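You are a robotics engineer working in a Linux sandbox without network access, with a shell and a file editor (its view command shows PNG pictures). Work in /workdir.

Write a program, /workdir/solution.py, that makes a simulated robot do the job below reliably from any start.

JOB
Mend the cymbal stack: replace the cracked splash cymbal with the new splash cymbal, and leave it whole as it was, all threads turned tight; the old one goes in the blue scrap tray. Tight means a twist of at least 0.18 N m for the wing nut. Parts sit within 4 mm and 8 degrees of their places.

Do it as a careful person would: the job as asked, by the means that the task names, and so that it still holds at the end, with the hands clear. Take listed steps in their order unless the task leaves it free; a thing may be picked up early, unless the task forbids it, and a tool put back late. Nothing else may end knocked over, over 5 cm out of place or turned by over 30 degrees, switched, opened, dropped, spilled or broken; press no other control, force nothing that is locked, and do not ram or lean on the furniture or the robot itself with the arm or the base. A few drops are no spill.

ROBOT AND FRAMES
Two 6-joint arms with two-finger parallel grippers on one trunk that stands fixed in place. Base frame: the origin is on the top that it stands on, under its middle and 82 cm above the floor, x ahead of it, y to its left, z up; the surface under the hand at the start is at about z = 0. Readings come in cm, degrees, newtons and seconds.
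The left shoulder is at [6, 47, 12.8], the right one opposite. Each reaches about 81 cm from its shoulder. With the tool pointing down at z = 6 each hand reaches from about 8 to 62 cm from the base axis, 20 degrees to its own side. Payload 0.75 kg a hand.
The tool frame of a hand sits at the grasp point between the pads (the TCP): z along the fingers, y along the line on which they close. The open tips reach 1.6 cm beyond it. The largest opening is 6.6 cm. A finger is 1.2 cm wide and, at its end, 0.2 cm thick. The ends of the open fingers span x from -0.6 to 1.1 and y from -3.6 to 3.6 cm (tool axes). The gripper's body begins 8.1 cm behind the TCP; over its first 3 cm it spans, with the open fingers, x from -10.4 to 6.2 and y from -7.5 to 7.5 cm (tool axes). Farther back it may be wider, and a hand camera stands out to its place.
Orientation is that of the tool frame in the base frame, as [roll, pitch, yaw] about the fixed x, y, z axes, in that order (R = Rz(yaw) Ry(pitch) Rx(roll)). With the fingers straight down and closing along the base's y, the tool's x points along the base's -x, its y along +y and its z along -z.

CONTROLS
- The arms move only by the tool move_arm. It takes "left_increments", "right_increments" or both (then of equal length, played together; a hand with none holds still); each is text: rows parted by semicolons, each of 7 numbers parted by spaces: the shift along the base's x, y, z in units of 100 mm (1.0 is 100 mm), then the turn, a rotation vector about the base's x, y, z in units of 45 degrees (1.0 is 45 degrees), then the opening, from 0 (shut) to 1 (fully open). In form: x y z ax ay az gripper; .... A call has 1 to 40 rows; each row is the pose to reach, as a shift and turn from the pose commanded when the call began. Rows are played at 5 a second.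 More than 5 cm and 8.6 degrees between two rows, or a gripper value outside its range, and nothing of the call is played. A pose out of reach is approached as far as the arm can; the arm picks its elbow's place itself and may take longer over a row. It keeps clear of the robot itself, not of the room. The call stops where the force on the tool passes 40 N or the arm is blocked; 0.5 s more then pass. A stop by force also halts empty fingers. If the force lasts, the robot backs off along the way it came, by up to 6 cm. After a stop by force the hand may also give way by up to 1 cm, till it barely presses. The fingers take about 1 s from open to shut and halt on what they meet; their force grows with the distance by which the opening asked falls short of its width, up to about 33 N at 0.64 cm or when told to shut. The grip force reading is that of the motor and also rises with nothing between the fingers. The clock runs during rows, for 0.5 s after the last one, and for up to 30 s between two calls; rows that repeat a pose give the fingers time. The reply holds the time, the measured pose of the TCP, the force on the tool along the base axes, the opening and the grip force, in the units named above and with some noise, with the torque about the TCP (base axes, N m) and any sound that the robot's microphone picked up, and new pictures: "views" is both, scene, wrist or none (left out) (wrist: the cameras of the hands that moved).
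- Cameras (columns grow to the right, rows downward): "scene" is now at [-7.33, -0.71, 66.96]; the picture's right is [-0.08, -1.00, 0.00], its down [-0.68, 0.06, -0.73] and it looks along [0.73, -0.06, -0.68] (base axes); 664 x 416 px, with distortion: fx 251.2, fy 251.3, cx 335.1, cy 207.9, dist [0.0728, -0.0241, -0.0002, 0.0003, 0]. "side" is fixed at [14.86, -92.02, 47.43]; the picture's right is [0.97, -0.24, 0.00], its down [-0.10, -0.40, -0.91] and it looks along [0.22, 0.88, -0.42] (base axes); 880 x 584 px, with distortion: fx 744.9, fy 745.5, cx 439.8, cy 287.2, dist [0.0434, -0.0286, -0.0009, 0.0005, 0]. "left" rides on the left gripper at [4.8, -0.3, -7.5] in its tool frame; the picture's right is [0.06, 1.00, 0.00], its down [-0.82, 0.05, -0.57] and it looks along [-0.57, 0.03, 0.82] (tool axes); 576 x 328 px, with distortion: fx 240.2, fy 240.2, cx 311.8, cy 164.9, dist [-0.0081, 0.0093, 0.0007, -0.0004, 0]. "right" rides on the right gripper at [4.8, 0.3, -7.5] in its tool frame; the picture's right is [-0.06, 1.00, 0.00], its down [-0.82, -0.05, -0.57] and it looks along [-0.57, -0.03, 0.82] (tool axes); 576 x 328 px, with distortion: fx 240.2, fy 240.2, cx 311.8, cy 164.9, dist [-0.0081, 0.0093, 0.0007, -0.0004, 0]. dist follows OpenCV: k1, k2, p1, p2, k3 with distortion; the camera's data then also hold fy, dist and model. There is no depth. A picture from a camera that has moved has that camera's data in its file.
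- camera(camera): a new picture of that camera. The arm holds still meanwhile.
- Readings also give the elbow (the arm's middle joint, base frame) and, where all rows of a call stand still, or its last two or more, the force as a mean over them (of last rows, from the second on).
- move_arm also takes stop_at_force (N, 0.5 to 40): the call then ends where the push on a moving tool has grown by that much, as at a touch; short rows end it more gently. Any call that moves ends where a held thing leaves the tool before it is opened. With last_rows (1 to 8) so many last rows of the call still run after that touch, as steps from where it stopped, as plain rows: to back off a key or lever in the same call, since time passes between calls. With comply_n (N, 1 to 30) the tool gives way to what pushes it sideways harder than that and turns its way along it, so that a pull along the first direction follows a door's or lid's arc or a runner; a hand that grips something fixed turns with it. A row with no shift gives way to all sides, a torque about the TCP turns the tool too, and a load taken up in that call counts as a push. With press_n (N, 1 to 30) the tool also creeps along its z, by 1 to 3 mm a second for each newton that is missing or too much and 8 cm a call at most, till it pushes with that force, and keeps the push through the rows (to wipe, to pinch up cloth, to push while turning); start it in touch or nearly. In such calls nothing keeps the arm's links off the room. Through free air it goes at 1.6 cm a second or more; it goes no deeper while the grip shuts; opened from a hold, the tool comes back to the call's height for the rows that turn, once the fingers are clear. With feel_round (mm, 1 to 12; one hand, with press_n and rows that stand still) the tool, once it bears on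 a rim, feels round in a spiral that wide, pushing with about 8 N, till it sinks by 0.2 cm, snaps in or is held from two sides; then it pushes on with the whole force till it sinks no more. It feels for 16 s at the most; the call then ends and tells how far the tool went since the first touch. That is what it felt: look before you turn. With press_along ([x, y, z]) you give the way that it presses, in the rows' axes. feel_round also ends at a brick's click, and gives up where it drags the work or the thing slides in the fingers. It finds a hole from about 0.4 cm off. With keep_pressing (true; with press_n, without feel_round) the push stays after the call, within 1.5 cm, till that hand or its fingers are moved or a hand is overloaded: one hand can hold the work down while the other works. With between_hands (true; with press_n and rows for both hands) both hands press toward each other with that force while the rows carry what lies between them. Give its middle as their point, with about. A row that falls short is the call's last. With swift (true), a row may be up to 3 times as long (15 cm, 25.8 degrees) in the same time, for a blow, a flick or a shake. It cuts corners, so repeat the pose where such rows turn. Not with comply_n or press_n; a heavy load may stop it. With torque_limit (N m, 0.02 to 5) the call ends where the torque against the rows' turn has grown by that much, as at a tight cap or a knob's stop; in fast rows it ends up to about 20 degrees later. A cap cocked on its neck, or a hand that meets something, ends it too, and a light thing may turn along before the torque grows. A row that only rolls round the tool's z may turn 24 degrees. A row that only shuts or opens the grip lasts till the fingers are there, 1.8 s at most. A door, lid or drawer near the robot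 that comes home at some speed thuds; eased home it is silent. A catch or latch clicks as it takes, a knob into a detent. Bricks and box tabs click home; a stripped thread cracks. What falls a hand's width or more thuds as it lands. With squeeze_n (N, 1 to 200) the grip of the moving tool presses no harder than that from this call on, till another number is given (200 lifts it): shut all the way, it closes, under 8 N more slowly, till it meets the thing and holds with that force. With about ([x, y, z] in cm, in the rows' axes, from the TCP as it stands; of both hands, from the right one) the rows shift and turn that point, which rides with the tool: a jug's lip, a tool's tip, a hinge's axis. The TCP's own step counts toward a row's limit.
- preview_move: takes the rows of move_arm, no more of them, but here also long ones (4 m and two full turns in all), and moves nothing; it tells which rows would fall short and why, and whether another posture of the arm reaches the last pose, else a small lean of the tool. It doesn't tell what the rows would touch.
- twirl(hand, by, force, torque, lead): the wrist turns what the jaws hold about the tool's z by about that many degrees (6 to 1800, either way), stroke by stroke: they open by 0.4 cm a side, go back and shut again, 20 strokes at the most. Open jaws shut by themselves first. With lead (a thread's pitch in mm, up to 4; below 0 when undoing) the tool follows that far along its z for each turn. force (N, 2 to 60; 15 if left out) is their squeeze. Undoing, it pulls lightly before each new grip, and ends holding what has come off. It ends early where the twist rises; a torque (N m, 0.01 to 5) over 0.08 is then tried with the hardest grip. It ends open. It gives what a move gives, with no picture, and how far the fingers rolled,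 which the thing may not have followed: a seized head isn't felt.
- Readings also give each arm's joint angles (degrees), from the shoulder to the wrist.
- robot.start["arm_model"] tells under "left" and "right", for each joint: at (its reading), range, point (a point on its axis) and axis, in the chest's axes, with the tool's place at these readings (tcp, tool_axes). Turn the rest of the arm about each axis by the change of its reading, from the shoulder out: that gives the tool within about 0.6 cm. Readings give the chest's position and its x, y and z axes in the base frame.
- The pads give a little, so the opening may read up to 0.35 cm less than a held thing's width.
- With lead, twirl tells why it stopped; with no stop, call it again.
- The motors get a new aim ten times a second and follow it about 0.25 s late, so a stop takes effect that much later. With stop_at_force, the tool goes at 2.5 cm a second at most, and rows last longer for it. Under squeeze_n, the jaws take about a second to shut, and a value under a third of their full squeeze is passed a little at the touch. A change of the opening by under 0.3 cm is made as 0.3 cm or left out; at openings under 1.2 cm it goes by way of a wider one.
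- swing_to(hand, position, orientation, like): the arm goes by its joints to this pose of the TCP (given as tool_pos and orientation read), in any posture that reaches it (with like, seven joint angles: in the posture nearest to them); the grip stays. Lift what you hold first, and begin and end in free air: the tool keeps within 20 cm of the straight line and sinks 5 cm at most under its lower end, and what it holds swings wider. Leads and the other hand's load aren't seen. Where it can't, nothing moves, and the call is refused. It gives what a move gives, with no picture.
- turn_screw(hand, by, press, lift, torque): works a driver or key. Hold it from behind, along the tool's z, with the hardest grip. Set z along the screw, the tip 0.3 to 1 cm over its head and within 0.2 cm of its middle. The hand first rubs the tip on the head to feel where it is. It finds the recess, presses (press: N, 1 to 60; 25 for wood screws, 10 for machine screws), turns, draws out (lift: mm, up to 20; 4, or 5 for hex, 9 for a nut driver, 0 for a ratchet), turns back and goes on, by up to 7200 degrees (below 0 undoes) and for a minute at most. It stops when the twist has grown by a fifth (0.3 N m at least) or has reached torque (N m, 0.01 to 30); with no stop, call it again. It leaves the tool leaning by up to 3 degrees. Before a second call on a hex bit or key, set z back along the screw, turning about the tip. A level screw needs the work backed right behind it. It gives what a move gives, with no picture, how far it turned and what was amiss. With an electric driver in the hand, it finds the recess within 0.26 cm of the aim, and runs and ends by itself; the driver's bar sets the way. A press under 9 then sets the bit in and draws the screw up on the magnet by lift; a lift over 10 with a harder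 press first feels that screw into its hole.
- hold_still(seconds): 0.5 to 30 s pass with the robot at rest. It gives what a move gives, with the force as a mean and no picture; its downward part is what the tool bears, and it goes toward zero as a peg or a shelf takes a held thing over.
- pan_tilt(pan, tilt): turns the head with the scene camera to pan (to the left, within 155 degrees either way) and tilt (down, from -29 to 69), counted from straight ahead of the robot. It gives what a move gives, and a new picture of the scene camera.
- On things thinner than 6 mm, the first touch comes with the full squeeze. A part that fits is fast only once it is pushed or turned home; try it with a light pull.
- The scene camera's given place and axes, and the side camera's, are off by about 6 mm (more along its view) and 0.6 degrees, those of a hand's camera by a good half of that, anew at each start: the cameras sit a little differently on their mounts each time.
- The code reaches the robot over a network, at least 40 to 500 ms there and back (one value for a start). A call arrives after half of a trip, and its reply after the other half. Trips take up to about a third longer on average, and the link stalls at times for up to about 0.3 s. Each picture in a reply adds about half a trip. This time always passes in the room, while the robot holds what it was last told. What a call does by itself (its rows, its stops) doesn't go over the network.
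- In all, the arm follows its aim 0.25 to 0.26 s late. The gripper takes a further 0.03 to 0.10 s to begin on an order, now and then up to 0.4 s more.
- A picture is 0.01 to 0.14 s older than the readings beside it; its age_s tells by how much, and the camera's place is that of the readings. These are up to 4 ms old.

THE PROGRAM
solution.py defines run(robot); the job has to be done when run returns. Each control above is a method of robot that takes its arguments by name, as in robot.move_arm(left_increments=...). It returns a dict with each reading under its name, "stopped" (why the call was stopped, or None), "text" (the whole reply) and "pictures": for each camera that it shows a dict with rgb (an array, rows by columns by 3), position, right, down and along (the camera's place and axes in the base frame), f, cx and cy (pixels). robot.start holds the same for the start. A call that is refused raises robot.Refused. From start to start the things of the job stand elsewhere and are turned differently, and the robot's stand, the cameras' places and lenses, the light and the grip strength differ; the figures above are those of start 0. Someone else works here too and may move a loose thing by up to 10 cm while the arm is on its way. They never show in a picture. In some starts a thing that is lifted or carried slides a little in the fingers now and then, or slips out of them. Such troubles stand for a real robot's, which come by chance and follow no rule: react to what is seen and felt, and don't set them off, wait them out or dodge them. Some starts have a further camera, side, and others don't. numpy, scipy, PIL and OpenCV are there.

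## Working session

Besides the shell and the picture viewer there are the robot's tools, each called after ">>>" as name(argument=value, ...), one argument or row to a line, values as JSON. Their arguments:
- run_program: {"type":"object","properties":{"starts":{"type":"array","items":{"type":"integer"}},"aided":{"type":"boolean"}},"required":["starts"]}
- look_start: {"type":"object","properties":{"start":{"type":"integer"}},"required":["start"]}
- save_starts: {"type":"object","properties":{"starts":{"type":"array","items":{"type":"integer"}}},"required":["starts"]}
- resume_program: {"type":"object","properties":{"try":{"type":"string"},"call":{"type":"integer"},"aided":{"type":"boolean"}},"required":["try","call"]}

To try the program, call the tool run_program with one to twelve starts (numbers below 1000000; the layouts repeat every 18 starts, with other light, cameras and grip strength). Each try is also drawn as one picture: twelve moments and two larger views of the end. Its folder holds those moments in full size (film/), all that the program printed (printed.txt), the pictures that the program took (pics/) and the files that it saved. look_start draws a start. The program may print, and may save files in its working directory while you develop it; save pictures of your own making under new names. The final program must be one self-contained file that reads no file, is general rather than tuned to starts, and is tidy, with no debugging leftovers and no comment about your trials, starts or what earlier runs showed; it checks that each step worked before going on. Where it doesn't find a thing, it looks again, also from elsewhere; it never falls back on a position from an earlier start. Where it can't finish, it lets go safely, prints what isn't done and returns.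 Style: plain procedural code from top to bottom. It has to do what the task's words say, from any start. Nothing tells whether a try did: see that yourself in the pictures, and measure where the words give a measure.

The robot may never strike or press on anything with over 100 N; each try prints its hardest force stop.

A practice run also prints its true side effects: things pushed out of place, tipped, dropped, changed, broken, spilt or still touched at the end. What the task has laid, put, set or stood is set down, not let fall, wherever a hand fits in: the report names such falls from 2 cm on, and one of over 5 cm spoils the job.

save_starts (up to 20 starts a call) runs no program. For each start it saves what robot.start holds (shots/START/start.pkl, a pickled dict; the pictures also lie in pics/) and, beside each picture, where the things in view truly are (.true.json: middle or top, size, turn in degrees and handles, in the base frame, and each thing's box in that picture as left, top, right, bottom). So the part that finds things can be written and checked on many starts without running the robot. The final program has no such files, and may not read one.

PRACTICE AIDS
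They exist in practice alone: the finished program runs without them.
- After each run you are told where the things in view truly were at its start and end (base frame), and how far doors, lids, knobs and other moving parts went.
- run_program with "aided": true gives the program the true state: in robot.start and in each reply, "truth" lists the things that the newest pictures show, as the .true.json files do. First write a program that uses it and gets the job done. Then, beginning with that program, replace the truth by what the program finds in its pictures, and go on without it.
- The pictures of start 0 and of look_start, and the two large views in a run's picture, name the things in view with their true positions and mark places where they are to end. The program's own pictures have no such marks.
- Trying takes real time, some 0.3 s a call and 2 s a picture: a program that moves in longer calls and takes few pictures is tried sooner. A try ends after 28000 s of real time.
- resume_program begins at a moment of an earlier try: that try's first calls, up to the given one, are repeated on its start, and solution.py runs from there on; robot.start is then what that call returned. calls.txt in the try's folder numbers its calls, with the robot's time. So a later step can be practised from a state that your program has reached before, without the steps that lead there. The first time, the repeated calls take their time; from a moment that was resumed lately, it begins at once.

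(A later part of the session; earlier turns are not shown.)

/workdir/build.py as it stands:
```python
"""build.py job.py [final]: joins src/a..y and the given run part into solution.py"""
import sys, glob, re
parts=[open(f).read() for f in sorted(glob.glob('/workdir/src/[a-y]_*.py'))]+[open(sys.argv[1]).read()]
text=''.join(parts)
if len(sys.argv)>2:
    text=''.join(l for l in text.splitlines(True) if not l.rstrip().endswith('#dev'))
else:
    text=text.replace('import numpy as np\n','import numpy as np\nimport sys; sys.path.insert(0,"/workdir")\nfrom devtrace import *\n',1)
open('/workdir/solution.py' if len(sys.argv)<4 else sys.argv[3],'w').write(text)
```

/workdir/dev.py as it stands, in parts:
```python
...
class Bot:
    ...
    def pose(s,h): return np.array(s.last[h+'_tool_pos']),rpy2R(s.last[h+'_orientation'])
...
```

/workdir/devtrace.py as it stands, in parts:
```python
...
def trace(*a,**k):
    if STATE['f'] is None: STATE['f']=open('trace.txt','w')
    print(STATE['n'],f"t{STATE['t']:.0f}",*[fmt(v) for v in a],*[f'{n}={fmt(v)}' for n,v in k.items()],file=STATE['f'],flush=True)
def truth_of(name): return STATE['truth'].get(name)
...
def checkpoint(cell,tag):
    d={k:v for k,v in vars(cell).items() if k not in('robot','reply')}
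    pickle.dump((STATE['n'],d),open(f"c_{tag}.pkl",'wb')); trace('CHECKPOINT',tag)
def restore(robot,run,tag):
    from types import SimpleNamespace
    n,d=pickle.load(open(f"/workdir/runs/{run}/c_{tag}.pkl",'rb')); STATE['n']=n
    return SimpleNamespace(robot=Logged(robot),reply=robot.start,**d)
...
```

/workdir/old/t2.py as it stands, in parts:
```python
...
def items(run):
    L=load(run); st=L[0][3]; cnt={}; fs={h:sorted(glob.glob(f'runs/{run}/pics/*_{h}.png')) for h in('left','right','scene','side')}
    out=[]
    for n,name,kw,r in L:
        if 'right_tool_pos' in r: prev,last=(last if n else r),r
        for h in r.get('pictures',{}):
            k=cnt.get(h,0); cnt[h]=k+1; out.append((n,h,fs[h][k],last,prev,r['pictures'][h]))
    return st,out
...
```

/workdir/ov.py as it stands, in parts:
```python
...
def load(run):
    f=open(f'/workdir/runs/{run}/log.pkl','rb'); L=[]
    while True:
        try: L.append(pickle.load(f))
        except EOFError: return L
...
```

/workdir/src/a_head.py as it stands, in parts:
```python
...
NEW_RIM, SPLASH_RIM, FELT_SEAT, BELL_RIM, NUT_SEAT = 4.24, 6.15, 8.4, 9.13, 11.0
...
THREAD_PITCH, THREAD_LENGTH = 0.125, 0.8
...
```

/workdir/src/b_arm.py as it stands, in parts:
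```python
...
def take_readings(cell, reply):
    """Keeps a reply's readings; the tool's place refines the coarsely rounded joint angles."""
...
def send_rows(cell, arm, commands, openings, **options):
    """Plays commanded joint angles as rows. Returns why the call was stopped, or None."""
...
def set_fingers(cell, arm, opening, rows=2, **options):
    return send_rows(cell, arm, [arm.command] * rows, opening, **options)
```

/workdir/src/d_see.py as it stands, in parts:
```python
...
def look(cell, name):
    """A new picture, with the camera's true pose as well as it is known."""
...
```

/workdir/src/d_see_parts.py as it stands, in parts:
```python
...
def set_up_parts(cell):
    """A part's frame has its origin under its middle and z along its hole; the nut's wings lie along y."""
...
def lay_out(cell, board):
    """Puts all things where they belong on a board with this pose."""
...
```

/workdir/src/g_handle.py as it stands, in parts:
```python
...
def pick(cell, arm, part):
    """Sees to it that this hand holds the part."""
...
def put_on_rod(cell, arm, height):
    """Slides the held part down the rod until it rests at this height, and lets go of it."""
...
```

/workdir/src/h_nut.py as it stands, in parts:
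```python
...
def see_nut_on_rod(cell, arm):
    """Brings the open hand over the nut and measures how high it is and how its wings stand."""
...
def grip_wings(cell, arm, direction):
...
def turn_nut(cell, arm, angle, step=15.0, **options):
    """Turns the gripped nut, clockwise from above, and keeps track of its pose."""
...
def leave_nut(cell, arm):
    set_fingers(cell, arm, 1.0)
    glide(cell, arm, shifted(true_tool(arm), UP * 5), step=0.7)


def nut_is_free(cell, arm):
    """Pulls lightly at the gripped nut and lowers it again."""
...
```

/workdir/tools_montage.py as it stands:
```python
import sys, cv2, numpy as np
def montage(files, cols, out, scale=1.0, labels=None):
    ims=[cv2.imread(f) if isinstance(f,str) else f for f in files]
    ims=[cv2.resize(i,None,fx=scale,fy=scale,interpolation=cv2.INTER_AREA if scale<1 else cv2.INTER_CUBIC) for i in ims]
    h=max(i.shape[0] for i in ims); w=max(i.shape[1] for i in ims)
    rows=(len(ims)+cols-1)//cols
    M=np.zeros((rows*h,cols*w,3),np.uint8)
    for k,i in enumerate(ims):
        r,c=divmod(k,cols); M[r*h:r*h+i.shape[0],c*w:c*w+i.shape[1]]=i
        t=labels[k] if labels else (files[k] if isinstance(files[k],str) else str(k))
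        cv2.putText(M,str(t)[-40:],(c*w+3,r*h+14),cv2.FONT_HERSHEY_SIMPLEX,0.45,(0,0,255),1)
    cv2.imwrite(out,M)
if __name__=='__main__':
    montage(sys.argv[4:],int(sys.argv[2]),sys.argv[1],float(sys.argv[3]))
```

```bash
cd /workdir && for r in 023 024 025 026; do echo == $r; grep -n "turn\|STOP" runs/${r}_start4/trace.txt | cut -c1-300 | tail -18; done; python -c "
from ov import *
for r in ('024','025','026'):
  L=load(r+'_start4')
  for n,name,kw,d in L:
    if d.get('stopped'): print(n,name,{k:(v if k!='right_increments' else v[:60]) for k,v in kw.items()},d['text'][:900])
"
```

```text
== 023
== 024
31:441 t913 turn 181.68 11.68 [ 0.01 -0.01 13.86] 5.11 [0.35, -0.01, 0.03] None
34:446 t922 turn 179.95 11.62 [-0.02 -0.01 13.99] 5.11 [-0.35, 0.06, 0.07] None
37:452 t932 turn 180.11 11.55 [-0.18  0.01 13.75] 5.11 [-0.37, 0.14, 0.1] None
40:459 t944 turn 180.68 11.49 [-0.01 -0.05 13.67] 5.11 [-0.32, 0.02, 0.07] None
43:465 t955 turn 180.51 11.43 [-0.17  0.03 13.71] 5.11 [-0.45, 0.29, 0.06] None
46:471 t966 turn 180.08 11.37 [-0.09  0.01 13.68] 5.11 [-0.49, 0.25, 0.08] None
49:476 t975 turn 180.17 11.30 [ 0.07 -0.08 13.48] 5.11 [-0.1, -0.08, 0.03] None
52:481 t984 turn 179.82 11.24 [-0.01 -0.03 13.59] 5.11 [-0.39, 0.04, 0.03] None
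55:486 t994 turn 179.47 11.18 [ 0.04 -0.07 13.6 ] 5.11 [0.1, -0.13, 0.14] None
58:492 t1002 STOPPED move_arm stopped in row 3 (right hand): the torque grew by the amount asked; the commanded pose is now the measured one
59:492 t1002 turn 7.93 11.18 [-0.09  0.   13.25] 5.12 [0.02, -0.1, -0.39] stopped in row 3 (right hand): the torque grew by the amount asked; the commanded pose is now the measured one
== 025
== 026
492 move_arm {'views': 'none', 'right_increments': '0.00017 0.00018 0.00000 -0.01772 0.02094 -0.30875 0.00000; 0', 'torque_limit': 0.15} time_s: 1002.4
left_tool_pos: [23.1, 37.05, 30.12]
left_orientation: [179.6, -0.1, -178.0]
left_ft_force: [-0.6, -0.1, 0.0]
left_ft_torque: [0.01, -0.03, -0.02]
left_gripper_width: 6.6
left_gripper_force: 0.0
left_joint angles: [30.4, -28.3, 0.0, 102.8, -0.3, 105.9, 32.3]
left_elbow: [-1.79, 51.6, 42.0]
right_tool_pos: [28.29, -0.49, 13.84]
right_orientation: [-180.0, 5.1, -34.4]
right_ft_force: [0.0, 1.2, 0.0]
right_ft_torque: [0.02, -0.1, -0.39]
right_gripper_width: 5.12
right_gripper_force: 17.9
right_joint angles: [62.4, 33.1, 0.0, 58.7, 5.1, 87.6, -83.4]
right_elbow: [15.9, -28.09, 34.69]
right joints allow a turn about the tool's z of: [260.0, -90.0]
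chest position: [0.02, -0.0, 12.81]
chest axes: [[1.0, 0.0, 0.0], [0.0, 1.0, 0.0], [0.0, 0.0, 1.0]]
head pan, tilt: [0.1, 54.9]
stopped in row 3 (right hand): the torque grew by the amount asked; the commanded pose is now the measured 
```

```bash
cd /workdir && cat > x7.py <<'EOF'
def run(robot):
    cell=restore(robot,'027_start4','in3'); take_readings(cell,robot.start)
    arm=cell.arms['right']
    send_rows(cell,arm,[arm.command+[0,0,0,0,0,95*f] for f in np.linspace(0,1,20)],0)
    for k in range(40):
        send_rows(cell,arm,[arm.command+[0,0,0,0,0,1.5]]*4,0); T=cell.reply['right_ft_torque'][2]
        trace('step',arm.command[5],arm.angles[5],T,arm.width)
        if k%5==0: look(cell,'right'); trace(truth_of('wing nut'),truth_of('cymbal stand'))
    set_fingers(cell,arm,1.0)
    leave_nut(cell,arm)
EOF
python build.py x7.py
```

```text
(no output)
```

>>> resume_program(
  try="027_start4",
  call=574,
  aided=true,
)

```text
start 4: the program ran to its end; ended at 1238 s after 52 calls; force stops 0; side effects: none; picture: runs/028_start4/film.png
truly, at the start (base frame, cm): new splash cymbal middle [29.3, 26.0, 5.4], turned -90.0 degrees; bell cymbal middle [28.3, 0.0, 10.0], turned -90.0 degrees; wing nut middle [28.3, 0.0, 12.4], turned -90.0 degrees; cracked splash cymbal middle [28.3, 0.0, 7.2], turned -90.0 degrees; scrap top [25.8, -25.0, 1.2], turned -90.0 degrees; cymbal stand middle [28.3, 0.0, 6.9], turned -90.0 degrees; cymbal leaflet middle [52.8, 3.2, 13.3], turned -92.0 degrees; cymbal board middle [25.8, -0.5, 3.8], turned -90.0 degrees; blue scrap tray middle [25.8, -25.0, 2.2], turned -90.0 degrees
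truly, at the end (base frame, cm): new splash cymbal middle [28.4, 0.1, 7.2], turned -49.0 degrees; bell cymbal middle [28.4, 0.0, 10.0], turned -102.0 degrees; wing nut middle [28.3, 0.0, 12.3], turned -64.0 degrees; cracked splash cymbal middle [25.2, -23.5, 2.4], turned -69.0 degrees; scrap top [25.8, -24.8, 1.2], turned -90.0 degrees; cymbal stand middle [28.3, 0.0, 6.9], turned -90.0 degrees; cymbal board middle [25.8, -0.5, 3.8], turned -90.0 degrees; cymbal leaflet middle [52.8, 3.2, 13.3], turned -92.0 degrees; blue scrap tray middle [25.8, -24.8, 2.2], turned -90.0 degrees
```

```bash
cd /workdir && cut -c1-260 runs/028_start4/trace.txt | sed "s/'size'[^]]*\], //g"
```

```text
576 t1176 step 5.07 4.50 0.07 5.11
577 t1176 {'name': 'wing nut', 'centre': [28.4, 0.0, 12.3], 'yaw': -32.0, 'tilt': 0, 'foot_top_z': [10.9, 13.7]} {'name': 'cymbal stand', 'centre': [28.3, 0.0, 6.9], 'yaw': -90.0, 'tilt': 0, 'foot_top_z': [0
578 t1177 step 6.57 6.00 0.06 5.11
579 t1179 step 8.07 7.50 0.09 5.11
580 t1180 step 9.57 9.00 0.08 5.11
581 t1182 step 11.07 10.40 0.09 5.11
582 t1183 step 12.57 11.90 0.12 5.11
583 t1183 {'name': 'wing nut', 'centre': [28.4, 0.0, 12.3], 'yaw': -40.0, 'tilt': 0, 'foot_top_z': [10.9, 13.7]} {'name': 'cymbal stand', 'centre': [28.4, 0.0, 6.9], 'yaw': -90.0, 'tilt': 0, 'foot_top_z': [0
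584 t1184 step 14.07 13.40 0.06 5.11
585 t1186 step 15.57 15.10 0.08 5.11
586 t1187 step 17.07 16.00 0.12 5.11
587 t1189 step 18.57 16.30 0.31 5.11
588 t1190 step 20.07 19.50 0.11 5.11
589 t1190 {'name': 'wing nut', 'centre': [28.4, 0.0, 12.3], 'yaw': -46.0, 'tilt': 0, 'foot_top_z': [10.9, 13.7]} {'name': 'cymbal stand', 'centre': [28.4, 0.0, 6.9], 'yaw': -90.0, 'tilt': 0, 'foot_top_z': [0
590 t1192 step 21.57 20.90 0.09 5.11
591 t1193 step 23.07 22.50 0.06 5.11
592 t1194 step 24.57 23.60 0.10 5.11
593 t1196 step 26.07 25.50 0.09 5.11
594 t1197 step 27.57 26.80 0.04 5.11
595 t1197 {'name': 'wing nut', 'centre': [28.4, 0.0, 12.3], 'yaw': -54.0, 'tilt': 0, 'foot_top_z': [10.9, 13.7]} {'name': 'cymbal stand', 'centre': [28.4, 0.0, 6.9], 'yaw': -90.0, 'tilt': 0, 'foot_top_z': [0
596 t1199 step 29.07 26.90 0.36 5.11
597 t1200 step 30.57 27.70 0.42 5.11
598 t1202 step 32.07 29.40 0.46 5.12
599 t1203 step 33.57 30.50 0.45 5.12
600 t1204 step 35.07 32.80 0.35 5.10
601 t1204 {'name': 'wing nut', 'centre': [28.4, 0.0, 12.3], 'yaw': -54.0, 'tilt': 0, 'foot_top_z': [10.9, 13.7]} {'name': 'cymbal stand', 'centre': [28.4, 0.0, 6.9], 'yaw': -90.0, 'tilt': 0, 'foot_top_z': [0
602 t1206 step 36.57 34.80 0.36 5.11
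603 t1207 step 38.07 37.50 0.08 5.11
604 t1209 step 39.57 39.00 0.09 5.11
605 t1210 step 41.07 40.30 0.06 5.11
606 t1211 step 42.57 41.70 0.11 5.11
607 t1211 {'name': 'wing nut', 'centre': [28.4, 0.0, 12.3], 'yaw': -61.0, 'tilt': 0, 'foot_top_z': [10.9, 13.7]} {'name': 'cymbal stand', 'centre': [28.4, 0.0, 6.9], 'yaw': -90.0, 'tilt': 0, 'foot_top_z': [0
608 t1213 step 44.07 42.30 0.28 5.11
609 t1214 step 45.57 44.10 0.20 5.06
610 t1216 step 47.07 45.20 0.26 5.04
611 t1217 step 48.57 47.90 -0.01 5.01
612 t1218 step 50.07 49.40 0.04 4.97
613 t1218 {'name': 'wing nut', 'centre': [28.4, 0.0, 12.3], 'yaw': -62.0, 'tilt': 0, 'foot_top_z': [10.9, 13.7]} {'name': 'cymbal stand', 'centre': [28.4, 0.0, 6.9], 'yaw': -90.0, 'tilt': 0, 'foot_top_z': [0
614 t1220 step 51.57 51.80 -0.07 4.86
615 t1221 step 53.07 52.80 0.06 4.84
616 t1223 step 54.57 54.70 -0.05 4.75
617 t1225 step 56.07 55.30 0.08 4.75
618 t1227 STOPPED move_arm stopped in row 4 (right hand): the held thing left the tool; the commanded pose is now the measured one
618 t1227 step 58.90 58.90 -0.05 3.19
619 t1227 {'name': 'wing nut', 'centre': [28.3, 0.0, 12.3], 'yaw': -64.0, 'tilt': 0, 'foot_top_z': [10.9, 13.7]} {'name': 'cymbal stand', 'centre': [28.3, 0.0, 6.9], 'yaw': -90.0, 'tilt': 0, 'foot_top_z': [0
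620 t1229 step 60.40 60.60 -0.06 3.15
621 t1230 step 61.90 61.70 0.07 3.13
622 t1231 step 63.40 64.70 -0.25 2.94
623 t1233 step 64.90 66.00 -0.24 2.86
```

```bash
cd /workdir && python -c "
import pickle
n,d=pickle.load(open('runs/011_start4/c_learnt.pkl','rb')); print(n,list(d))"
cat > x7.py <<'EOF'
def run(robot):
    cell=restore(robot,'011_start4','learnt'); take_readings(cell,robot.start)
    set_up_parts(cell); lay_out(cell,cell.board)
    arm=cell.arms['right']; cell.nut.squeeze=200
    see_nut_on_rod(cell,arm); grip_wings(cell,arm,-1)
    checkpoint(cell,'gripped')
    def steps(n,d,top=.6):
        for k in range(n):
            send_rows(cell,arm,[arm.command+[0,0,0,0,0,d]]*4,0); T=cell.reply['right_ft_torque'][2]
            extra=''
            if k%3==2 or abs(T)>top: look(cell,'right'); t=truth_of('wing nut'); extra=(t['yaw'],t['foot_top_z'])
            trace('step',arm.command[5],arm.angles[5],T,arm.width,extra)
            if abs(T)>top: break
    steps(12,-1.5); steps(6,-10); steps(5,10); steps(40,1.5)
    set_fingers(cell,arm,1.0)
    leave_nut(cell,arm)
EOF
python build.py x7.py
```

```text
58 ['arms', 'head_error', 'mast_top', 'board', 'tray', 'parts']
```

>>> resume_program(
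  try="011_start4",
  call=58,
  aided=true,
)

```text
start 4: the program ran to its end; ended at 250 s after 86 calls; force stops 0; side effects: none; picture: runs/029_start4/film.png
truly, at the start (base frame, cm): new splash cymbal middle [29.3, 26.0, 5.4], turned -90.0 degrees; bell cymbal middle [28.3, 0.0, 10.0], turned -90.0 degrees; wing nut middle [28.3, 0.0, 12.4], turned -90.0 degrees; cracked splash cymbal middle [28.3, 0.0, 7.2], turned -90.0 degrees; scrap top [25.8, -25.0, 1.2], turned -90.0 degrees; cymbal stand middle [28.3, 0.0, 6.9], turned -90.0 degrees; cymbal leaflet middle [52.8, 3.2, 13.3], turned -92.0 degrees; cymbal board middle [25.8, -0.5, 3.8], turned -90.0 degrees; blue scrap tray middle [25.8, -25.0, 2.2], turned -90.0 degrees
truly, at the end (base frame, cm): new splash cymbal middle [29.3, 26.0, 5.4], turned -90.0 degrees; bell cymbal middle [28.3, 0.0, 10.0], turned -91.0 degrees; wing nut middle [28.3, 0.0, 12.4], turned -109.0 degrees; cracked splash cymbal middle [28.3, 0.0, 7.2], turned -91.0 degrees; scrap top [25.8, -25.0, 1.2], turned -90.0 degrees; cymbal stand middle [28.3, 0.0, 6.9], turned -90.0 degrees; cymbal board middle [25.8, -0.5, 3.8], turned -90.0 degrees; cymbal leaflet middle [52.8, 3.2, 13.3], turned -92.0 degrees; blue scrap tray middle [25.8, -25.0, 2.2], turned -90.0 degrees
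```

```bash
cd /workdir && cut -c1-200 runs/029_start4/trace.txt
```

```text
60 t150 fit wing nut [-0.01 -0.   10.89] [-0.14  0.66 -0.27] share=0.70 n=133 miss=0.48
60 t150 NOTE again wing nut true [ 0.   0.  12.4] tilt 0 yaw -90.00 err [ 0.01  0.   -0.14]
64 t161 CHECKPOINT gripped
65 t163 step 60.38 61.30 -0.10 5.10 
66 t164 step 58.88 60.00 -0.07 5.10 
68 t166 step 57.38 58.30 -0.09 5.10 (-86.0, [11.0, 13.8])
69 t167 step 55.88 56.90 -0.05 5.10 
70 t168 step 54.38 55.40 -0.13 5.10 
72 t170 step 52.88 53.49 -0.05 5.10 (-82.0, [11.0, 13.8])
73 t171 step 51.38 51.70 0.00 5.10 
74 t173 step 49.88 50.70 -0.12 5.10 
76 t174 step 48.38 49.03 -0.08 5.10 (-77.0, [11.0, 13.8])
77 t176 step 46.88 47.70 -0.11 5.10 
78 t177 step 45.38 46.00 -0.06 5.10 
80 t178 step 43.88 44.46 -0.06 5.10 (-73.0, [11.0, 13.8])
81 t180 step 33.88 34.40 -0.04 5.10 
82 t181 step 23.88 24.40 -0.06 5.10 
84 t183 step 13.88 14.65 -0.03 5.10 (-43.0, [11.0, 13.8])
85 t184 step 3.88 4.20 -0.05 5.10 
86 t186 step -6.12 -5.80 0.00 5.10 
88 t187 step -16.12 -15.83 -0.03 5.10 (-12.0, [11.0, 13.8])
89 t189 step -6.12 -6.50 0.03 5.10 
90 t190 step 3.88 3.30 0.03 5.10 
92 t191 step 13.88 13.63 0.03 5.10 (-42.0, [11.0, 13.8])
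93 t193 step 23.88 23.40 0.04 5.10 
94 t194 step 33.88 33.30 0.05 5.10 
95 t196 step 35.38 34.70 0.10 5.10 
96 t197 step 36.88 36.10 0.07 5.10 
98 t198 step 38.38 37.57 0.05 5.10 (-66.0, [11.0, 13.8])
99 t200 step 39.88 39.00 0.06 5.10 
100 t201 step 41.38 40.40 0.06 5.10 
102 t203 step 42.88 42.42 0.09 5.10 (-71.0, [11.0, 13.8])
103 t204 step 44.38 43.70 0.06 5.10 
104 t206 step 45.88 45.00 0.08 5.10 
106 t207 step 47.38 46.52 0.10 5.10 (-75.0, [11.0, 13.8])
107 t209 step 48.88 48.10 0.07 5.10 
108 t210 step 50.38 49.40 0.01 5.10 
110 t212 step 51.88 51.24 0.08 5.10 (-80.0, [11.0, 13.8])
111 t213 step 53.38 52.50 0.07 5.10 
112 t214 step 54.88 54.30 0.07 5.10 
114 t216 step 56.38 55.49 0.08 5.10 (-84.0, [11.0, 13.8])
115 t217 step 57.88 57.10 0.14 5.10 
116 t219 step 59.38 58.20 0.09 5.10 
118 t220 step 60.88 59.76 0.16 5.10 (-88.0, [11.0, 13.8])
119 t222 step 62.38 61.10 0.12 5.10 
120 t223 step 63.88 62.50 0.13 5.10 
122 t224 step 65.38 63.90 0.16 5.10 (-92.0, [11.0, 13.8])
123 t226 step 66.88 65.30 0.15 5.10 
124 t227 step 68.38 67.00 0.23 5.10 
126 t229 step 69.88 68.52 0.21 5.10 (-97.0, [11.0, 13.8])
127 t230 step 71.38 69.80 0.20 5.10 
128 t232 step 72.88 71.10 0.25 5.10 
130 t233 step 74.38 72.28 0.29 5.10 (-100.0, [11.0, 13.8])
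131 t235 step 75.88 73.60 0.33 5.10 
132 t236 step 77.38 74.90 0.38 5.10 
134 t238 step 78.88 76.39 0.41 5.10 (-104.0, [11.0, 13.8])
135 t239 step 80.38 77.50 0.47 5.10 
136 t240 step 81.88 78.50 0.52 5.10 
138 t242 step 83.38 80.05 0.57 5.10 (-108.0, [11.0, 13.8])
139 t244 step 84.88 81.20 0.59 5.10 
141 t245 step 86.38 82.55 0.62 5.10 (-109.0, [11.0, 13.8])
```

```bash
cd /workdir && python -c "
from ov import *
for r in ('016','024','027'):
  print(r)
  L=load(r+'_start4'); last=None
  for n,name,kw,d in L:
    T={t['name']:t for t in d.get('truth') or []}
    if 'wing nut' in T:
        s=[(k,T[k]['centre'],T[k]['yaw'],T[k]['tilt'],T[k]['foot_top_z']) for k in ('wing nut','bell cymbal','thick felt','new splash cymbal','thin felt') if k in T]
        if s!=last and d.get('pictures'): print(n,name,' '.join(str(x) for x in s).replace(' cymbal','').replace(', ',','))
        last=s
" | cut -c1-260; python -c "
import json,glob
for f in sorted(glob.glob('/workdir/shots/4/pics/*true.json'))[:4]:
    d=json.load(open(f)); d=d if isinstance(d,list) else d.get('things',d)
    print(f)
    for t in d: print('  ',{k:v for k,v in t.items() if k!='box'})
" | cut -c1-200 | head -30
```

```text
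016
225 camera ('wing nut',[28.3,-0.1,17.3],91.0,0,[15.9,18.7]) ('bell',[28.3,0.0,10.0],-89.0,0,[9.1,11.0]) ('thick felt',[28.3,0.0,9.6],-89.0,0,[8.4,10.8]) ('new splash',[29.3,26.0,5.4],-90.0,0,[4.2,6.5])
231 camera ('wing nut',[14.9,-7.1,2.2],1.0,0,[0.8,3.6]) ('bell',[28.4,0.1,10.0],-89.0,0,[9.1,11.0]) ('new splash',[29.3,26.0,5.4],-90.0,0,[4.2,6.5])
233 camera ('wing nut',[14.9,-7.1,2.2],1.0,0,[0.8,3.6]) ('bell',[28.4,0.1,10.0],-89.0,0,[9.1,11.0]) ('thick felt',[28.4,0.1,9.6],-89.0,0,[8.4,10.8]) ('new splash',[29.3,26.0,5.4],-90.0,0,[4.2,6.5])
024
409 start ('wing nut',[20.0,-10.1,2.2],18.0,0,[0.8,3.6]) ('bell',[28.3,-0.1,10.2],-100.0,6,[8.5,11.9]) ('new splash',[28.4,0.1,7.3],-49.0,0,[6.1,8.4])
027
430 start ('wing nut',[28.3,0.0,13.1],64.0,0,[11.7,14.5]) ('bell',[28.3,-0.1,10.2],-100.0,6,[8.5,11.9]) ('new splash',[28.4,0.1,7.3],-49.0,0,[6.1,8.4])
/workdir/shots/4/pics/000_left.true.json
   {'name': 'new splash cymbal', 'centre': [29.3, 26.0, 5.4], 'size': [20.0, 20.0, 2.3], 'yaw': -90.0, 'tilt': 0, 'foot_top_z': [4.2, 6.5]}
   {'name': 'bell cymbal', 'centre': [28.3, 0.0, 10.0], 'size': [14.0, 14.0, 1.9], 'yaw': -90.0, 'tilt': 0, 'foot_top_z': [9.1, 11.0]}
   {'name': 'wing nut', 'centre': [28.3, 0.0, 12.4], 'size': [5.2, 3.2, 2.8], 'yaw': -90.0, 'tilt': 0, 'foot_top_z': [11.0, 13.8]}
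   {'name': 'cracked splash cymbal', 'centre': [28.3, 0.0, 7.2], 'size': [20.0, 20.0, 2.3], 'yaw': -90.0, 'tilt': 0, 'foot_top_z': [6.1, 8.4]}
   {'name': 'scrap', 'top': [25.8, -25.0, 1.2], 'size': [22.9, 22.9], 'yaw': -90.0}
   {'name': 'cymbal stand', 'centre': [28.3, 0.0, 6.9], 'size': [13.2, 13.2, 12.2], 'yaw': -90.0, 'tilt': 0, 'foot_top_z': [0.8, 13.0]}
   {'name': 'cymbal leaflet', 'centre': [52.8, 3.2, 13.3], 'size': [42.0, 19.3, 26.5], 'yaw': -92.0, 'tilt': 0, 'foot_top_z': [0.0, 26.5]}
   {'name': 'cymbal board', 'centre': [25.8, -0.5, 3.8], 'size': [74.0, 28.0, 7.5], 'yaw': -90.0, 'tilt': 0, 'foot_top_z': [0.0, 7.5]}
   {'name': 'blue scrap tray', 'centre': [25.8, -25.0, 2.2], 'size': [23.5, 23.5, 2.8], 'yaw': -90.0, 'tilt': 0, 'foot_top_z': [0.8, 3.6]}
/workdir/shots/4/pics/000_right.true.json
   {'name': 'new splash cymbal', 'centre': [29.3, 26.0, 5.4], 'size': [20.0, 20.0, 2.3], 'yaw': -90.0, 'tilt': 0, 'foot_top_z': [4.2, 6.5]}
   {'name': 'bell cymbal', 'centre': [28.3, 0.0, 10.0], 'size': [14.0, 14.0, 1.9], 'yaw': -90.0, 'tilt': 0, 'foot_top_z': [9.1, 11.0]}
   {'name': 'wing nut', 'centre': [28.3, 0.0, 12.4], 'size': [5.2, 3.2, 2.8], 'yaw': -90.0, 'tilt': 0, 'foot_top_z': [11.0, 13.8]}
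   {'name': 'cracked splash cymbal', 'centre': [28.3, 0.0, 7.2], 'size': [20.0, 20.0, 2.3], 'yaw': -90.0, 'tilt': 0, 'foot_top_z': [6.1, 8.4]}
   {'name': 'scrap', 'top': [25.8, -25.0, 1.2], 'size': [22.9, 22.9], 'yaw': -90.0}
   {'name': 'cymbal stand', 'centre': [28.3, 0.0, 6.9], 'size': [13.2, 13.2, 12.2], 'yaw': -90.0, 'tilt': 0, 'foot_top_z': [0.8, 13.0]}
   {'name': 'cymbal leaflet', 'centre': [52.8, 3.2, 13.3], 'size': [42.0, 19.3, 26.5], 'yaw': -92.0, 'tilt': 0, 'foot_top_z': [0.0, 26.5]}
   {'name': 'cymbal board', 'centre': [25.8, -0.5, 3.8], 'size': [74.0, 28.0, 7.5], 'yaw': -90.0, 'tilt': 0, 'foot_top_z': [0.0, 7.5]}
   {'name': 'blue scrap tray', 'centre': [25.8, -25.0, 2.2], 'size': [23.5, 23.5, 2.8], 'yaw': -90.0, 'tilt': 0, 'foot_top_z': [0.8, 3.6]}
/workdir/shots/4/pics/000_scene.true.json
   {'name': 'new splash cymbal', 'centre': [29.3, 26.0, 5.4], 'size': [20.0, 20.0, 2.3], 'yaw': -90.0, 'tilt': 0, 'foot_top_z': [4.2, 6.5]}
   {'name': 'bell cymbal', 'centre': [28.3, 0.0, 10.0], 'size': [14.0, 14.0, 1.9], 'yaw': -90.0, 'tilt': 0, 'foot_top_z': [9.1, 11.0]}
   {'name': 'wing nut', 'centre': [28.3, 0.0, 12.4], 'size': [5.2, 3.2, 2.8], 'yaw': -90.0, 'tilt': 0, 'foot_top_z': [11.0, 13.8]}
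   {'name': 'cracked splash cymbal', 'centre': [28.3, 0.0, 7.2], 'size': [20.0, 20.0, 2.3], 'yaw': -90.0, 'tilt': 0, 'foot_top_z': [6.1, 8.4]}
   {'name': 'scrap', 'top': [25.8, -25.0, 1.2], 'size': [22.9, 22.9], 'yaw': -90.0}
   {'name': 'cymbal stand', 'centre': [28.3, 0.0, 6.9], 'size': [13.2, 13.2, 12.2], 'yaw': -90.0, 'tilt': 0, 'foot_top_z': [0.8, 13.0]}
   {'name': 'cymbal leaflet', 'centre': [52.8, 3.2, 13.3], 'size': [42.0, 19.3, 26.5], 'yaw': -92.0, 'tilt': 0, 'foot_top_z': [0.0, 26.5]}
   {'name': 'cymbal board', 'centre': [25.8, -0.5, 3.8], 'size': [74.0, 28.0, 7.5], 'yaw': -90.0, 'tilt': 0, 'foot_top_z': [0.0, 7.5]}
   {'name': 'blue scrap tray', 'centre': [25.8, -25.0, 2.2], 'size': [23.5, 23.5, 2.8], 'yaw': -90.0, 'tilt': 0, 'foot_top_z': [0.8, 3.6]}
```

```bash
cd /workdir && for r in 016 024 027; do echo == $r; grep -h "NOTE\|TEXT" runs/${r}_start4/trace.txt | cut -c1-200; done; echo; grep -v "NOTE\|TEXT" runs/016_start4/trace.txt | cut -c1-200 | head -30;  grep -v "NOTE\|TEXT" runs/015_start4/trace.txt | cut -c1-200 | head -30; ls runs/027_start4/pics | head -20
```

```text
== 016
== 024
413 t856 NOTE again wing nut true [ -8.3 -10.1   2.2] tilt 0 yaw 18.00 err [-0.07  0.04  0.03]
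418 t866 NOTE held wing nut true [-8.1 -9.9  8.1] tilt 1 yaw 18.00 err [-0.05 -0.06  0.02]
422 t880 NOTE held wing nut true [ 0.  -0.1 15.3] tilt 1 yaw 64.00 err [-0.56 -0.87 -1.67]
426 t886 NOTE held wing nut true [ 0.   0.  13.1] tilt 0 yaw 64.00 err [-1.09 -2.01 -0.91]
430 t892 NOTE again wing nut true [ 0.   0.  13.1] tilt 0 yaw 64.00 err [ 0.02 -0.02  0.18]
432 t896 NOTE nutrod wing nut true [ 0.   0.  13.1] tilt 0 yaw 64.00 err [0.02 0.01 0.01]
440 t909 NOTE stroke wing nut true [ 0.   0.  13.2] tilt 0 yaw 64.00 err [ 0.02  0.01 -0.09]
445 t918 NOTE stroke wing nut true [ 0.   0.  13.1] tilt 0 yaw -118.00 err [-0.   -0.   -0.05]
451 t929 NOTE stroke wing nut true [ 0.  0. 13.] tilt 0 yaw 63.00 err [-0.   -0.   -0.01]
458 t941 NOTE stroke wing nut true [ 0.  0. 13.] tilt 0 yaw -117.00 err [-0.   -0.   -0.08]
464 t951 NOTE stroke wing nut true [ 0.   0.  12.9] tilt 0 yaw 62.00 err [-0.   -0.   -0.04]
470 t962 NOTE stroke wing nut true [ 0.   0.  12.8] tilt 0 yaw -118.00 err [-0. -0. -0.]
475 t971 NOTE stroke wing nut true [ 0.   0.  12.8] tilt 0 yaw 63.00 err [-0.   -0.   -0.06]
480 t981 NOTE stroke wing nut true [ 0.   0.  12.7] tilt 0 yaw -117.00 err [-0.   -0.   -0.03]
485 t990 NOTE stroke wing nut true [ 0.   0.  12.7] tilt 0 yaw 63.00 err [-0.   -0.   -0.09]
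491 t1001 NOTE stroke wing nut true [ 0.   0.  12.6] tilt 0 yaw -117.00 err [-0.   -0.   -0.05]
498 t1009 NOTE nutrod wing nut true [ 0.   0.  12.6] tilt 0 yaw -127.00 err [ 0.07 -0.06  0.12]
== 027
431 t892 NOTE again bell cymbal true [ 0.  -0.1 10.2] tilt 6 yaw -100.00 err [ 0.12 -0.06 -0.1 ]
436 t910 NOTE again bell cymbal true [ 0.  -0.1 10. ] tilt 0 yaw -100.00 err [ 0.15 -0.    0.16]
441 t922 NOTE again bell cymbal true [ 0.2  0.1 10. ] tilt 0 yaw -101.00 err [-0.11 -0.11  0.13]
443 t931 NOTE again wing nut true [ 0.   0.  13.1] tilt 0 yaw 64.00 err [-0.02  0.02 -0.2 ]
505 t1062 NOTE stroke wing nut true [ 0.   0.  12.5] tilt 0 yaw -118.00 err [-0.   -0.   -0.29]
529 t1099 NOTE stroke wing nut true [ 0.   0.  12.5] tilt 0 yaw 62.00 err [-0.   -0.   -0.29]
552 t1134 NOTE stroke wing nut true [ 0.   0.  12.4] tilt 0 yaw -118.00 err [-0.   -0.   -0.19]
575 t1170 NOTE stroke wing nut true [ 0.   0.  12.3] tilt 0 yaw 63.00 err [-0.   -0.   -0.09]
605 t1215 NOTE again wing nut true [ 0.1  0.1 12.3] tilt 0 yaw -51.00 err [-0.07 -0.08  0.23]

225 t527 [ 75.38  18.14 104.09   4.86  57.84 -15.59] 0.25
228 t535 down pos [-13.48  -7.13   3.01] z [ 0.  0. -1.] w 5.11 17.80 F [-1.8 -5.6  8.1]
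238 t556 CHECKPOINT nutoff
238 t556 -100 90 [ 38.17  20.81 121.89 108.22  67.41 127.35] [np.float64(-0.27), np.float64(-0.13)]
238 t556 -100 -90 [ 38.15  20.85 121.85 108.12  67.47 -52.61] [np.float64(-0.27), np.float64(-0.13)]
238 t556 -90 90 [ 42.86  16.35 130.24 123.78  61.48 119.34] [np.float64(-0.27), np.float64(-0.13)]
238 t556 -90 -90 [ 42.83  16.39 130.2  123.66  61.54 -60.6 ] [np.float64(-0.27), np.float64(-0.13)]
238 t556 -80 90 [ 49.88  12.99 136.41 143.29  56.88 109.74] [np.float64(-0.26), np.float64(-0.12)]
238 t556 -80 -90 [ 49.84  13.02 136.39 143.13  56.93 -70.19] [np.float64(-0.26), np.float64(-0.12)]
238 t556 -70 90 [ 59.    11.1  139.81 166.39  54.2   98.51] [np.float64(-0.26), np.float64(-0.12)]
238 t556 -70 -90 [ 58.95  11.12 139.8  166.22  54.23 -81.4 ] [np.float64(-0.26), np.float64(-0.12)]
238 t556 -60 90 [  69.05   11.    139.97 -168.85   54.04   86.48] [np.float64(0.07), np.float64(0.8)]
238 t556 -60 -90 [  69.     11.01  139.98 -169.03   54.05  -93.42] [np.float64(0.07), np.float64(0.8)]
238 t556 -50 90 [  78.33   12.7   136.87 -145.44   56.46   75.08] [np.float64(0.25), np.float64(0.73)]
238 t556 -50 -90 [  78.28   12.7   136.9  -145.61   56.44 -104.82] [np.float64(0.25), np.float64(0.73)]
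225 t527 [ 75.38  18.14 104.09   4.86  57.84 -15.59] 0.25
228 t535 down pos [-13.48  -7.13   3.01] z [ 0.  0. -1.] w 5.11 17.80 F [-1.8 -5.6  8.1]
495_right.json
495_right.png
496_scene.json
496_scene.png
501_scene.json
501_scene.png
506_scene.json
506_scene.png
508_right.json
508_right.png
572_right.json
572_right.png
597_right.json
597_right.png
620_right.json
620_right.png
644_right.json
644_right.png
675_right.json
675_right.png
```

```bash
cd /workdir
cat > x7.py <<'EOF'
def run(robot):
    cell=restore(robot,'011_start4','learnt'); take_readings(cell,robot.start)
    set_up_parts(cell); lay_out(cell,cell.board)
    arm=cell.arms['right']; cell.nut.squeeze=200
    def where(tag):
        look(cell,'right'); t=truth_of('wing nut'); b=truth_of('bell cymbal'); trace(tag,t['yaw'],t['centre'][2],t['foot_top_z'],b['foot_top_z'])
    see_nut_on_rod(cell,arm)
    for stroke in range(20):
        grip_wings(cell, arm, -1); where('undo')
        turn_nut(cell, arm, -90 - arm.angles[5]); where('undone')
        if cell.nut.pose[2, 3] > NUT_SEAT + THREAD_LENGTH - 0.2 and nut_is_free(cell, arm):
            cell.nut.pose[2, 3] = NUT_SEAT + THREAD_LENGTH
            leave_nut(cell, arm); break
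        set_fingers(cell, arm, 1.0)
    where('left'); checkpoint(cell,'free')
    pick(cell,arm,cell.nut); put_on_rod(cell,arm,NUT_SEAT+THREAD_LENGTH); where('put'); checkpoint(cell,'put')
    see_nut_on_rod(cell,arm)
    for k in range(10):
        grip_wings(cell,arm,1); where('do')
        if turn_nut(cell,arm,90-arm.angles[5],15,torque_limit=.15): break
        set_fingers(cell,arm,1.0)
    checkpoint(cell,'near')
    for k in range(6):
        grip_wings(cell,arm,1); where('do')
        T=0; step=10; log=[]
        while arm.angles[5]<88 and T<.6:
            send_rows(cell,arm,[arm.command+[0,0,0,0,0,step*f] for f in(.5,1,1,1)],0); T=cell.reply['right_ft_torque'][2]
            log.append(f'{arm.angles[5]:.0f}:{T:.2f}')
            if T>.15: step=2
        trace(' '.join(log)); where('done')
        turn_nut(cell,arm,.01)
        set_fingers(cell,arm,1.0)
        if T>=.6: break
    leave_nut(cell,arm); where('end')
EOF
python build.py x7.py
```

```text
(no output)
```

>>> resume_program(
  try="011_start4",
  call=58,
  aided=true,
)

```text
start 4: the program ran to its end; ended at 562 s after 266 calls; force stops 0; side effects: none; picture: runs/030_start4/film.png
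truly, at the start (base frame, cm): new splash cymbal middle [29.3, 26.0, 5.4], turned -90.0 degrees; bell cymbal middle [28.3, 0.0, 10.0], turned -90.0 degrees; wing nut middle [28.3, 0.0, 12.4], turned -90.0 degrees; cracked splash cymbal middle [28.3, 0.0, 7.2], turned -90.0 degrees; scrap top [25.8, -25.0, 1.2], turned -90.0 degrees; cymbal stand middle [28.3, 0.0, 6.9], turned -90.0 degrees; cymbal leaflet middle [52.8, 3.2, 13.3], turned -92.0 degrees; cymbal board middle [25.8, -0.5, 3.8], turned -90.0 degrees; blue scrap tray middle [25.8, -25.0, 2.2], turned -90.0 degrees
truly, at the end (base frame, cm): new splash cymbal middle [29.3, 26.0, 5.4], turned -90.0 degrees; bell cymbal middle [28.3, -0.1, 10.0], turned -91.0 degrees; wing nut middle [28.3, -0.1, 12.4], turned 70.0 degrees; cracked splash cymbal middle [28.3, -0.1, 7.2], turned -91.0 degrees; scrap top [25.8, -25.0, 1.2], turned -90.0 degrees; cymbal stand middle [28.3, -0.1, 6.9], turned -90.0 degrees; cymbal board middle [25.8, -0.5, 3.8], turned -90.0 degrees; cymbal leaflet middle [52.8, 3.2, 13.3], turned -92.0 degrees; blue scrap tray middle [25.8, -25.0, 2.2], turned -90.0 degrees
```

```bash
cd /workdir && grep -v " turn " runs/030_start4/trace.txt | cut -c1-400
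```

```text
60 t150 fit wing nut [-0.01  0.01 11.01] [-0.22 -0.3  -0.46] share=0.71 n=136 miss=0.48
60 t150 NOTE again wing nut true [ 0.   0.  12.4] tilt 0 yaw -90.00 err [-0.02  0.01 -0.02]
65 t161 undo -90.00 12.40 [11.0, 13.8] [9.1, 11.0]
67 t164 undone 61.00 12.40 [11.0, 13.8] [9.1, 11.0]
72 t171 undo 62.00 12.40 [11.0, 13.8] [9.1, 11.0]
74 t175 undone -119.00 12.50 [11.1, 13.9] [9.1, 11.0]
79 t182 undo -119.00 12.50 [11.1, 13.9] [9.1, 11.0]
81 t185 undone 61.00 12.60 [11.2, 14.0] [9.1, 11.0]
85 t191 undo 61.00 12.60 [11.2, 14.0] [9.1, 11.0]
87 t194 undone -119.00 12.60 [11.2, 14.0] [9.1, 11.0]
91 t200 undo -119.00 12.60 [11.2, 14.0] [9.1, 11.0]
93 t204 undone 60.00 12.70 [11.3, 14.1] [9.1, 11.0]
97 t209 undo 61.00 12.70 [11.3, 14.1] [9.1, 11.0]
99 t213 undone -120.00 12.80 [11.3, 14.2] [9.1, 11.0]
103 t218 undo -120.00 12.80 [11.3, 14.2] [9.1, 11.0]
105 t222 undone 60.00 12.80 [11.4, 14.2] [9.1, 11.0]
109 t227 undo 60.00 12.80 [11.4, 14.2] [9.1, 11.0]
111 t231 undone -121.00 12.90 [11.5, 14.3] [9.1, 11.0]
115 t237 undo -121.00 12.90 [11.5, 14.3] [9.1, 11.0]
117 t240 undone 59.00 12.90 [11.5, 14.3] [9.1, 11.0]
121 t246 undo 59.00 12.90 [11.5, 14.3] [9.1, 11.0]
123 t250 undone -121.00 13.00 [11.6, 14.4] [9.1, 11.0]
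124 t251 pull -0.00
129 t258 undo -121.00 13.00 [11.6, 14.4] [9.1, 11.0]
131 t262 undone 59.00 13.10 [11.7, 14.5] [9.1, 11.0]
132 t264 pull 0.03
138 t272 undo 60.00 13.10 [11.7, 14.5] [9.1, 11.0]
140 t276 undone -121.00 13.10 [11.7, 14.5] [9.1, 11.0]
141 t278 pull -0.01
146 t285 undo -120.00 13.10 [11.7, 14.5] [9.1, 11.0]
148 t289 undone 60.00 13.20 [11.7, 14.6] [9.1, 11.0]
149 t290 pull 0.76
153 t296 left 60.00 13.10 [11.7, 14.5] [9.1, 11.0]
153 t296 CHECKPOINT free
153 t296 plan right {'room': 3.2, 'spin': 0, 'pitch': 90, 'opening': 1.0}
156 t304 fit wing nut [ 0.01 -0.02 11.74] [ -0.2    0.47 -29.45] share=0.75 n=143 miss=0.44
156 t304 NOTE again wing nut true [ 0.   0.  13.1] tilt 0 yaw 60.00 err [ 0.02 -0.02  0.01]
161 t313 shut wing nut 5.10 30.10
163 t316 fit wing nut [-0.06 -0.08 15.68] [  0.22   0.33 -27.87] share=0.76 n=115 miss=0.45
163 t316 fit wing nut [-0.06 -0.08 15.68] [  0.23   0.32 -27.78] share=0.76 n=115 miss=0.45
163 t316 NOTE held wing nut true [ 0.  -0.1 17. ] tilt 0 yaw 60.00 err [-0.06  0.01  0.05]
163 t316 held change [ 0.    0.02 -0.08  0.03 -0.02 -1.75]
163 t316 plan right {'room': np.float64(8.136970067856254), 'azimuth': np.float64(64.11965587718925)}
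166 t322 fit wing nut [ 0.17  0.02 13.71] [ 0.38 -2.56 67.04] share=0.65 n=98 miss=0.56
166 t322 fit wing nut [ 0.17  0.02 13.71] [ 0.27 -2.54 67.23] share=0.65 n=98 miss=0.55
166 t322 NOTE held wing nut true [ 0.1 -0.1 15.1] tilt 0 yaw 154.00 err [ 0.02  0.08 -0.02]
166 t322 held change [-0.18 -0.04  0.12  0.83 -2.97 -1.24]
173 t333 fit wing nut [-0.11 -0.2  12.58] [-0.66  3.64 64.94] share=0.70 n=101 miss=0.48
173 t333 fit wing nut [-0.12 -0.2  12.57] [-0.65  3.72 64.76] share=0.71 n=106 miss=0.49
173 t333 NOTE held wing nut true [ 0.  -0.1 13.9] tilt 2 yaw 154.00 err [-0.05 -0.05  0.04]
173 t333 held change [ 0.2   0.04 -0.12 -1.28  3.71  2.31]
173 t333 entry [-0.12 -0.2  12.57] [ 6.8 12.9  8.4]
175 t337 fit wing nut [-0.05 -0.07 12.01] [ 0.18  0.57 63.59] share=0.79 n=120 miss=0.48
175 t337 fit wing nut [-0.05 -0.07 12.01] [ 0.23  0.3  63.14] share=0.79 n=119 miss=0.47
175 t337 NOTE held wing nut true [ 0.   0.  13.3] tilt 0 yaw 154.00 err [-0.04 -0.06  0.07]
175 t337 held change [-0.09 -0.01 -0.01  0.62 -3.36  1.09]
175 t337 entry [-0.05 -0.07 12.01] [ 6.3 14.5  2. ]
176 t339 lowest [-0.06 -0.01 11.86] [ 6.5 12.   4.9]
179 t343 fit wing nut [-0.01 -0.04 11.9 ] [ 0.63 -0.83 63.77] share=0.69 n=132 miss=0.47
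179 t343 NOTE again wing nut true [ 0.   0.  13.1] tilt 0 yaw 154.00 err [-0.02 -0.06  0.17]
180 t343 put 154.00 13.10 [11.7, 14.5] [9.1, 11.0]
180 t343 CHECKPOINT put
182 t344 fit wing nut [-0.01 -0.06 11.94] [ 0.37 -1.26 64.22] share=0.68 n=129 miss=0.49
182 t344 NOTE again wing nut true [ 0.   0.  13.1] tilt 0 yaw 154.00 err [-0.03 -0.08  0.21]
186 t355 do 154.00 13.20 [11.8, 14.6] [9.1, 11.0]
192 t364 do 61.00 13.10 [11.7, 14.5] [9.1, 11.0]
198 t374 do -118.00 13.10 [11.7, 14.5] [9.1, 11.0]
204 t385 do 62.00 13.00 [11.6, 14.4] [9.1, 11.0]
209 t394 do -118.00 12.90 [11.5, 14.3] [9.1, 11.0]
214 t403 do 62.00 12.90 [11.5, 14.3] [9.1, 11.0]
220 t414 do -117.00 12.80 [11.4, 14.2] [9.1, 11.0]
226 t424 do 63.00 12.80 [11.3, 14.2] [9.1, 11.0]
232 t435 do -118.00 12.70 [11.3, 14.1] [9.1, 11.0]
237 t445 do 63.00 12.60 [11.2, 14.0] [9.1, 11.0]
239 t449 CHECKPOINT near
243 t455 do -117.00 12.60 [11.2, 14.0] [9.1, 11.0]
261 t480 -81:0.05 -71:0.07 -61:0.07 -51:0.08 -41:0.04 -31:0.06 -21:0.09 -11:0.07 -1:0.07 9:0.07 19:0.08 29:0.05 39:0.04 49:0.03 59:0.08 69:0.10 79:0.09 89:0.09
262 t480 done 63.00 12.50 [11.1, 13.9] [9.1, 11.0]
269 t490 do 63.00 12.50 [11.1, 13.9] [9.1, 11.0]
287 t515 -81:0.03 -72:-0.01 -62:0.04 -52:0.05 -42:0.03 -32:0.09 -22:0.04 -12:0.03 -2:0.07 8:0.05 18:0.11 28:0.04 38:0.06 48:0.06 59:0.09 68:0.03 78:0.09 89:0.03
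288 t515 done -116.00 12.40 [11.0, 13.8] [9.1, 11.0]
293 t522 do -116.00 12.40 [11.0, 13.8] [9.1, 11.0]
318 t557 -82:0.04 -72:0.05 -62:0.03 -52:0.05 -42:0.03 -32:0.03 -22:0.06 -12:0.07 -2:0.03 8:0.07 18:0.06 28:0.06 38:0.08 48:0.12 58:0.13 68:0.20 69:0.27 71:0.29 73:0.31 75:0.37 76:0.42 78:0.48 79:0.54 81:0.55 83:0.66
319 t557 done 70.00 12.40 [11.0, 13.8] [9.1, 11.0]
324 t562 end 70.00 12.40 [11.0, 13.8] [9.1, 11.0]
```

```bash
cd /workdir
cat > x7.py <<'EOF'
def run(robot):
    cell=restore(robot,'027_start4','level'); take_readings(cell,robot.start)
    arm=cell.arms['right']; cell.nut.squeeze=200
    def where(tag):
        look(cell,'right'); t=truth_of('wing nut'); b=truth_of('bell cymbal'); s=truth_of('new splash cymbal')
        trace(tag,t['yaw'],t['centre'],t['foot_top_z'],b['centre'],b['foot_top_z'],b['yaw'],s['foot_top_z'])
    see_nut_on_rod(cell,arm)
    for k in range(10):
        grip_wings(cell,arm,1); where('do')
        if turn_nut(cell,arm,90-arm.angles[5],15,torque_limit=.15): break
        set_fingers(cell,arm,1.0)
    checkpoint(cell,'near')
    for k in range(7):
        grip_wings(cell,arm,1); where('do')
        T=0; step=10; log=[]
        while arm.angles[5]<88 and T<.7:
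            send_rows(cell,arm,[arm.command+[0,0,0,0,0,step*f] for f in(.5,1,1,1)],0); T=cell.reply['right_ft_torque'][2]
            log.append(f'{arm.angles[5]:.0f}:{T:.2f}')
            step=2 if T>.15 else min(10,step+1)
        trace(' '.join(log)); where('done')
        turn_nut(cell,arm,.01)
        set_fingers(cell,arm,1.0)
        if T>=.7: break
    leave_nut(cell,arm); where('end')
EOF
python build.py x7.py
```

```text
(no output)
```

>>> resume_program(
  try="027_start4",
  call=441,
  aided=true,
)

```text
start 4: the program ran to its end; ended at 1273 s after 233 calls; force stops 0; side effects: none; picture: runs/031_start4/film.png
truly, at the start (base frame, cm): new splash cymbal middle [29.3, 26.0, 5.4], turned -90.0 degrees; bell cymbal middle [28.3, 0.0, 10.0], turned -90.0 degrees; wing nut middle [28.3, 0.0, 12.4], turned -90.0 degrees; cracked splash cymbal middle [28.3, 0.0, 7.2], turned -90.0 degrees; scrap top [25.8, -25.0, 1.2], turned -90.0 degrees; cymbal stand middle [28.3, 0.0, 6.9], turned -90.0 degrees; cymbal leaflet middle [52.8, 3.2, 13.3], turned -92.0 degrees; cymbal board middle [25.8, -0.5, 3.8], turned -90.0 degrees; blue scrap tray middle [25.8, -25.0, 2.2], turned -90.0 degrees
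truly, at the end (base frame, cm): new splash cymbal middle [28.0, 1.7, 7.2], turned -64.0 degrees; bell cymbal middle [28.0, 1.5, 10.0], turned -117.0 degrees; wing nut middle [27.9, 1.6, 12.3], turned 51.0 degrees; cracked splash cymbal middle [25.3, -23.4, 2.4], turned -69.0 degrees; scrap top [25.9, -24.7, 1.2], turned -90.0 degrees; cymbal stand middle [27.9, 1.6, 6.9], turned -105.0 degrees; cymbal board middle [25.9, -0.3, 3.8], turned -90.0 degrees; cymbal leaflet middle [52.8, 3.2, 13.3], turned -92.0 degrees; blue scrap tray middle [25.9, -24.7, 2.2], turned -90.0 degrees
```

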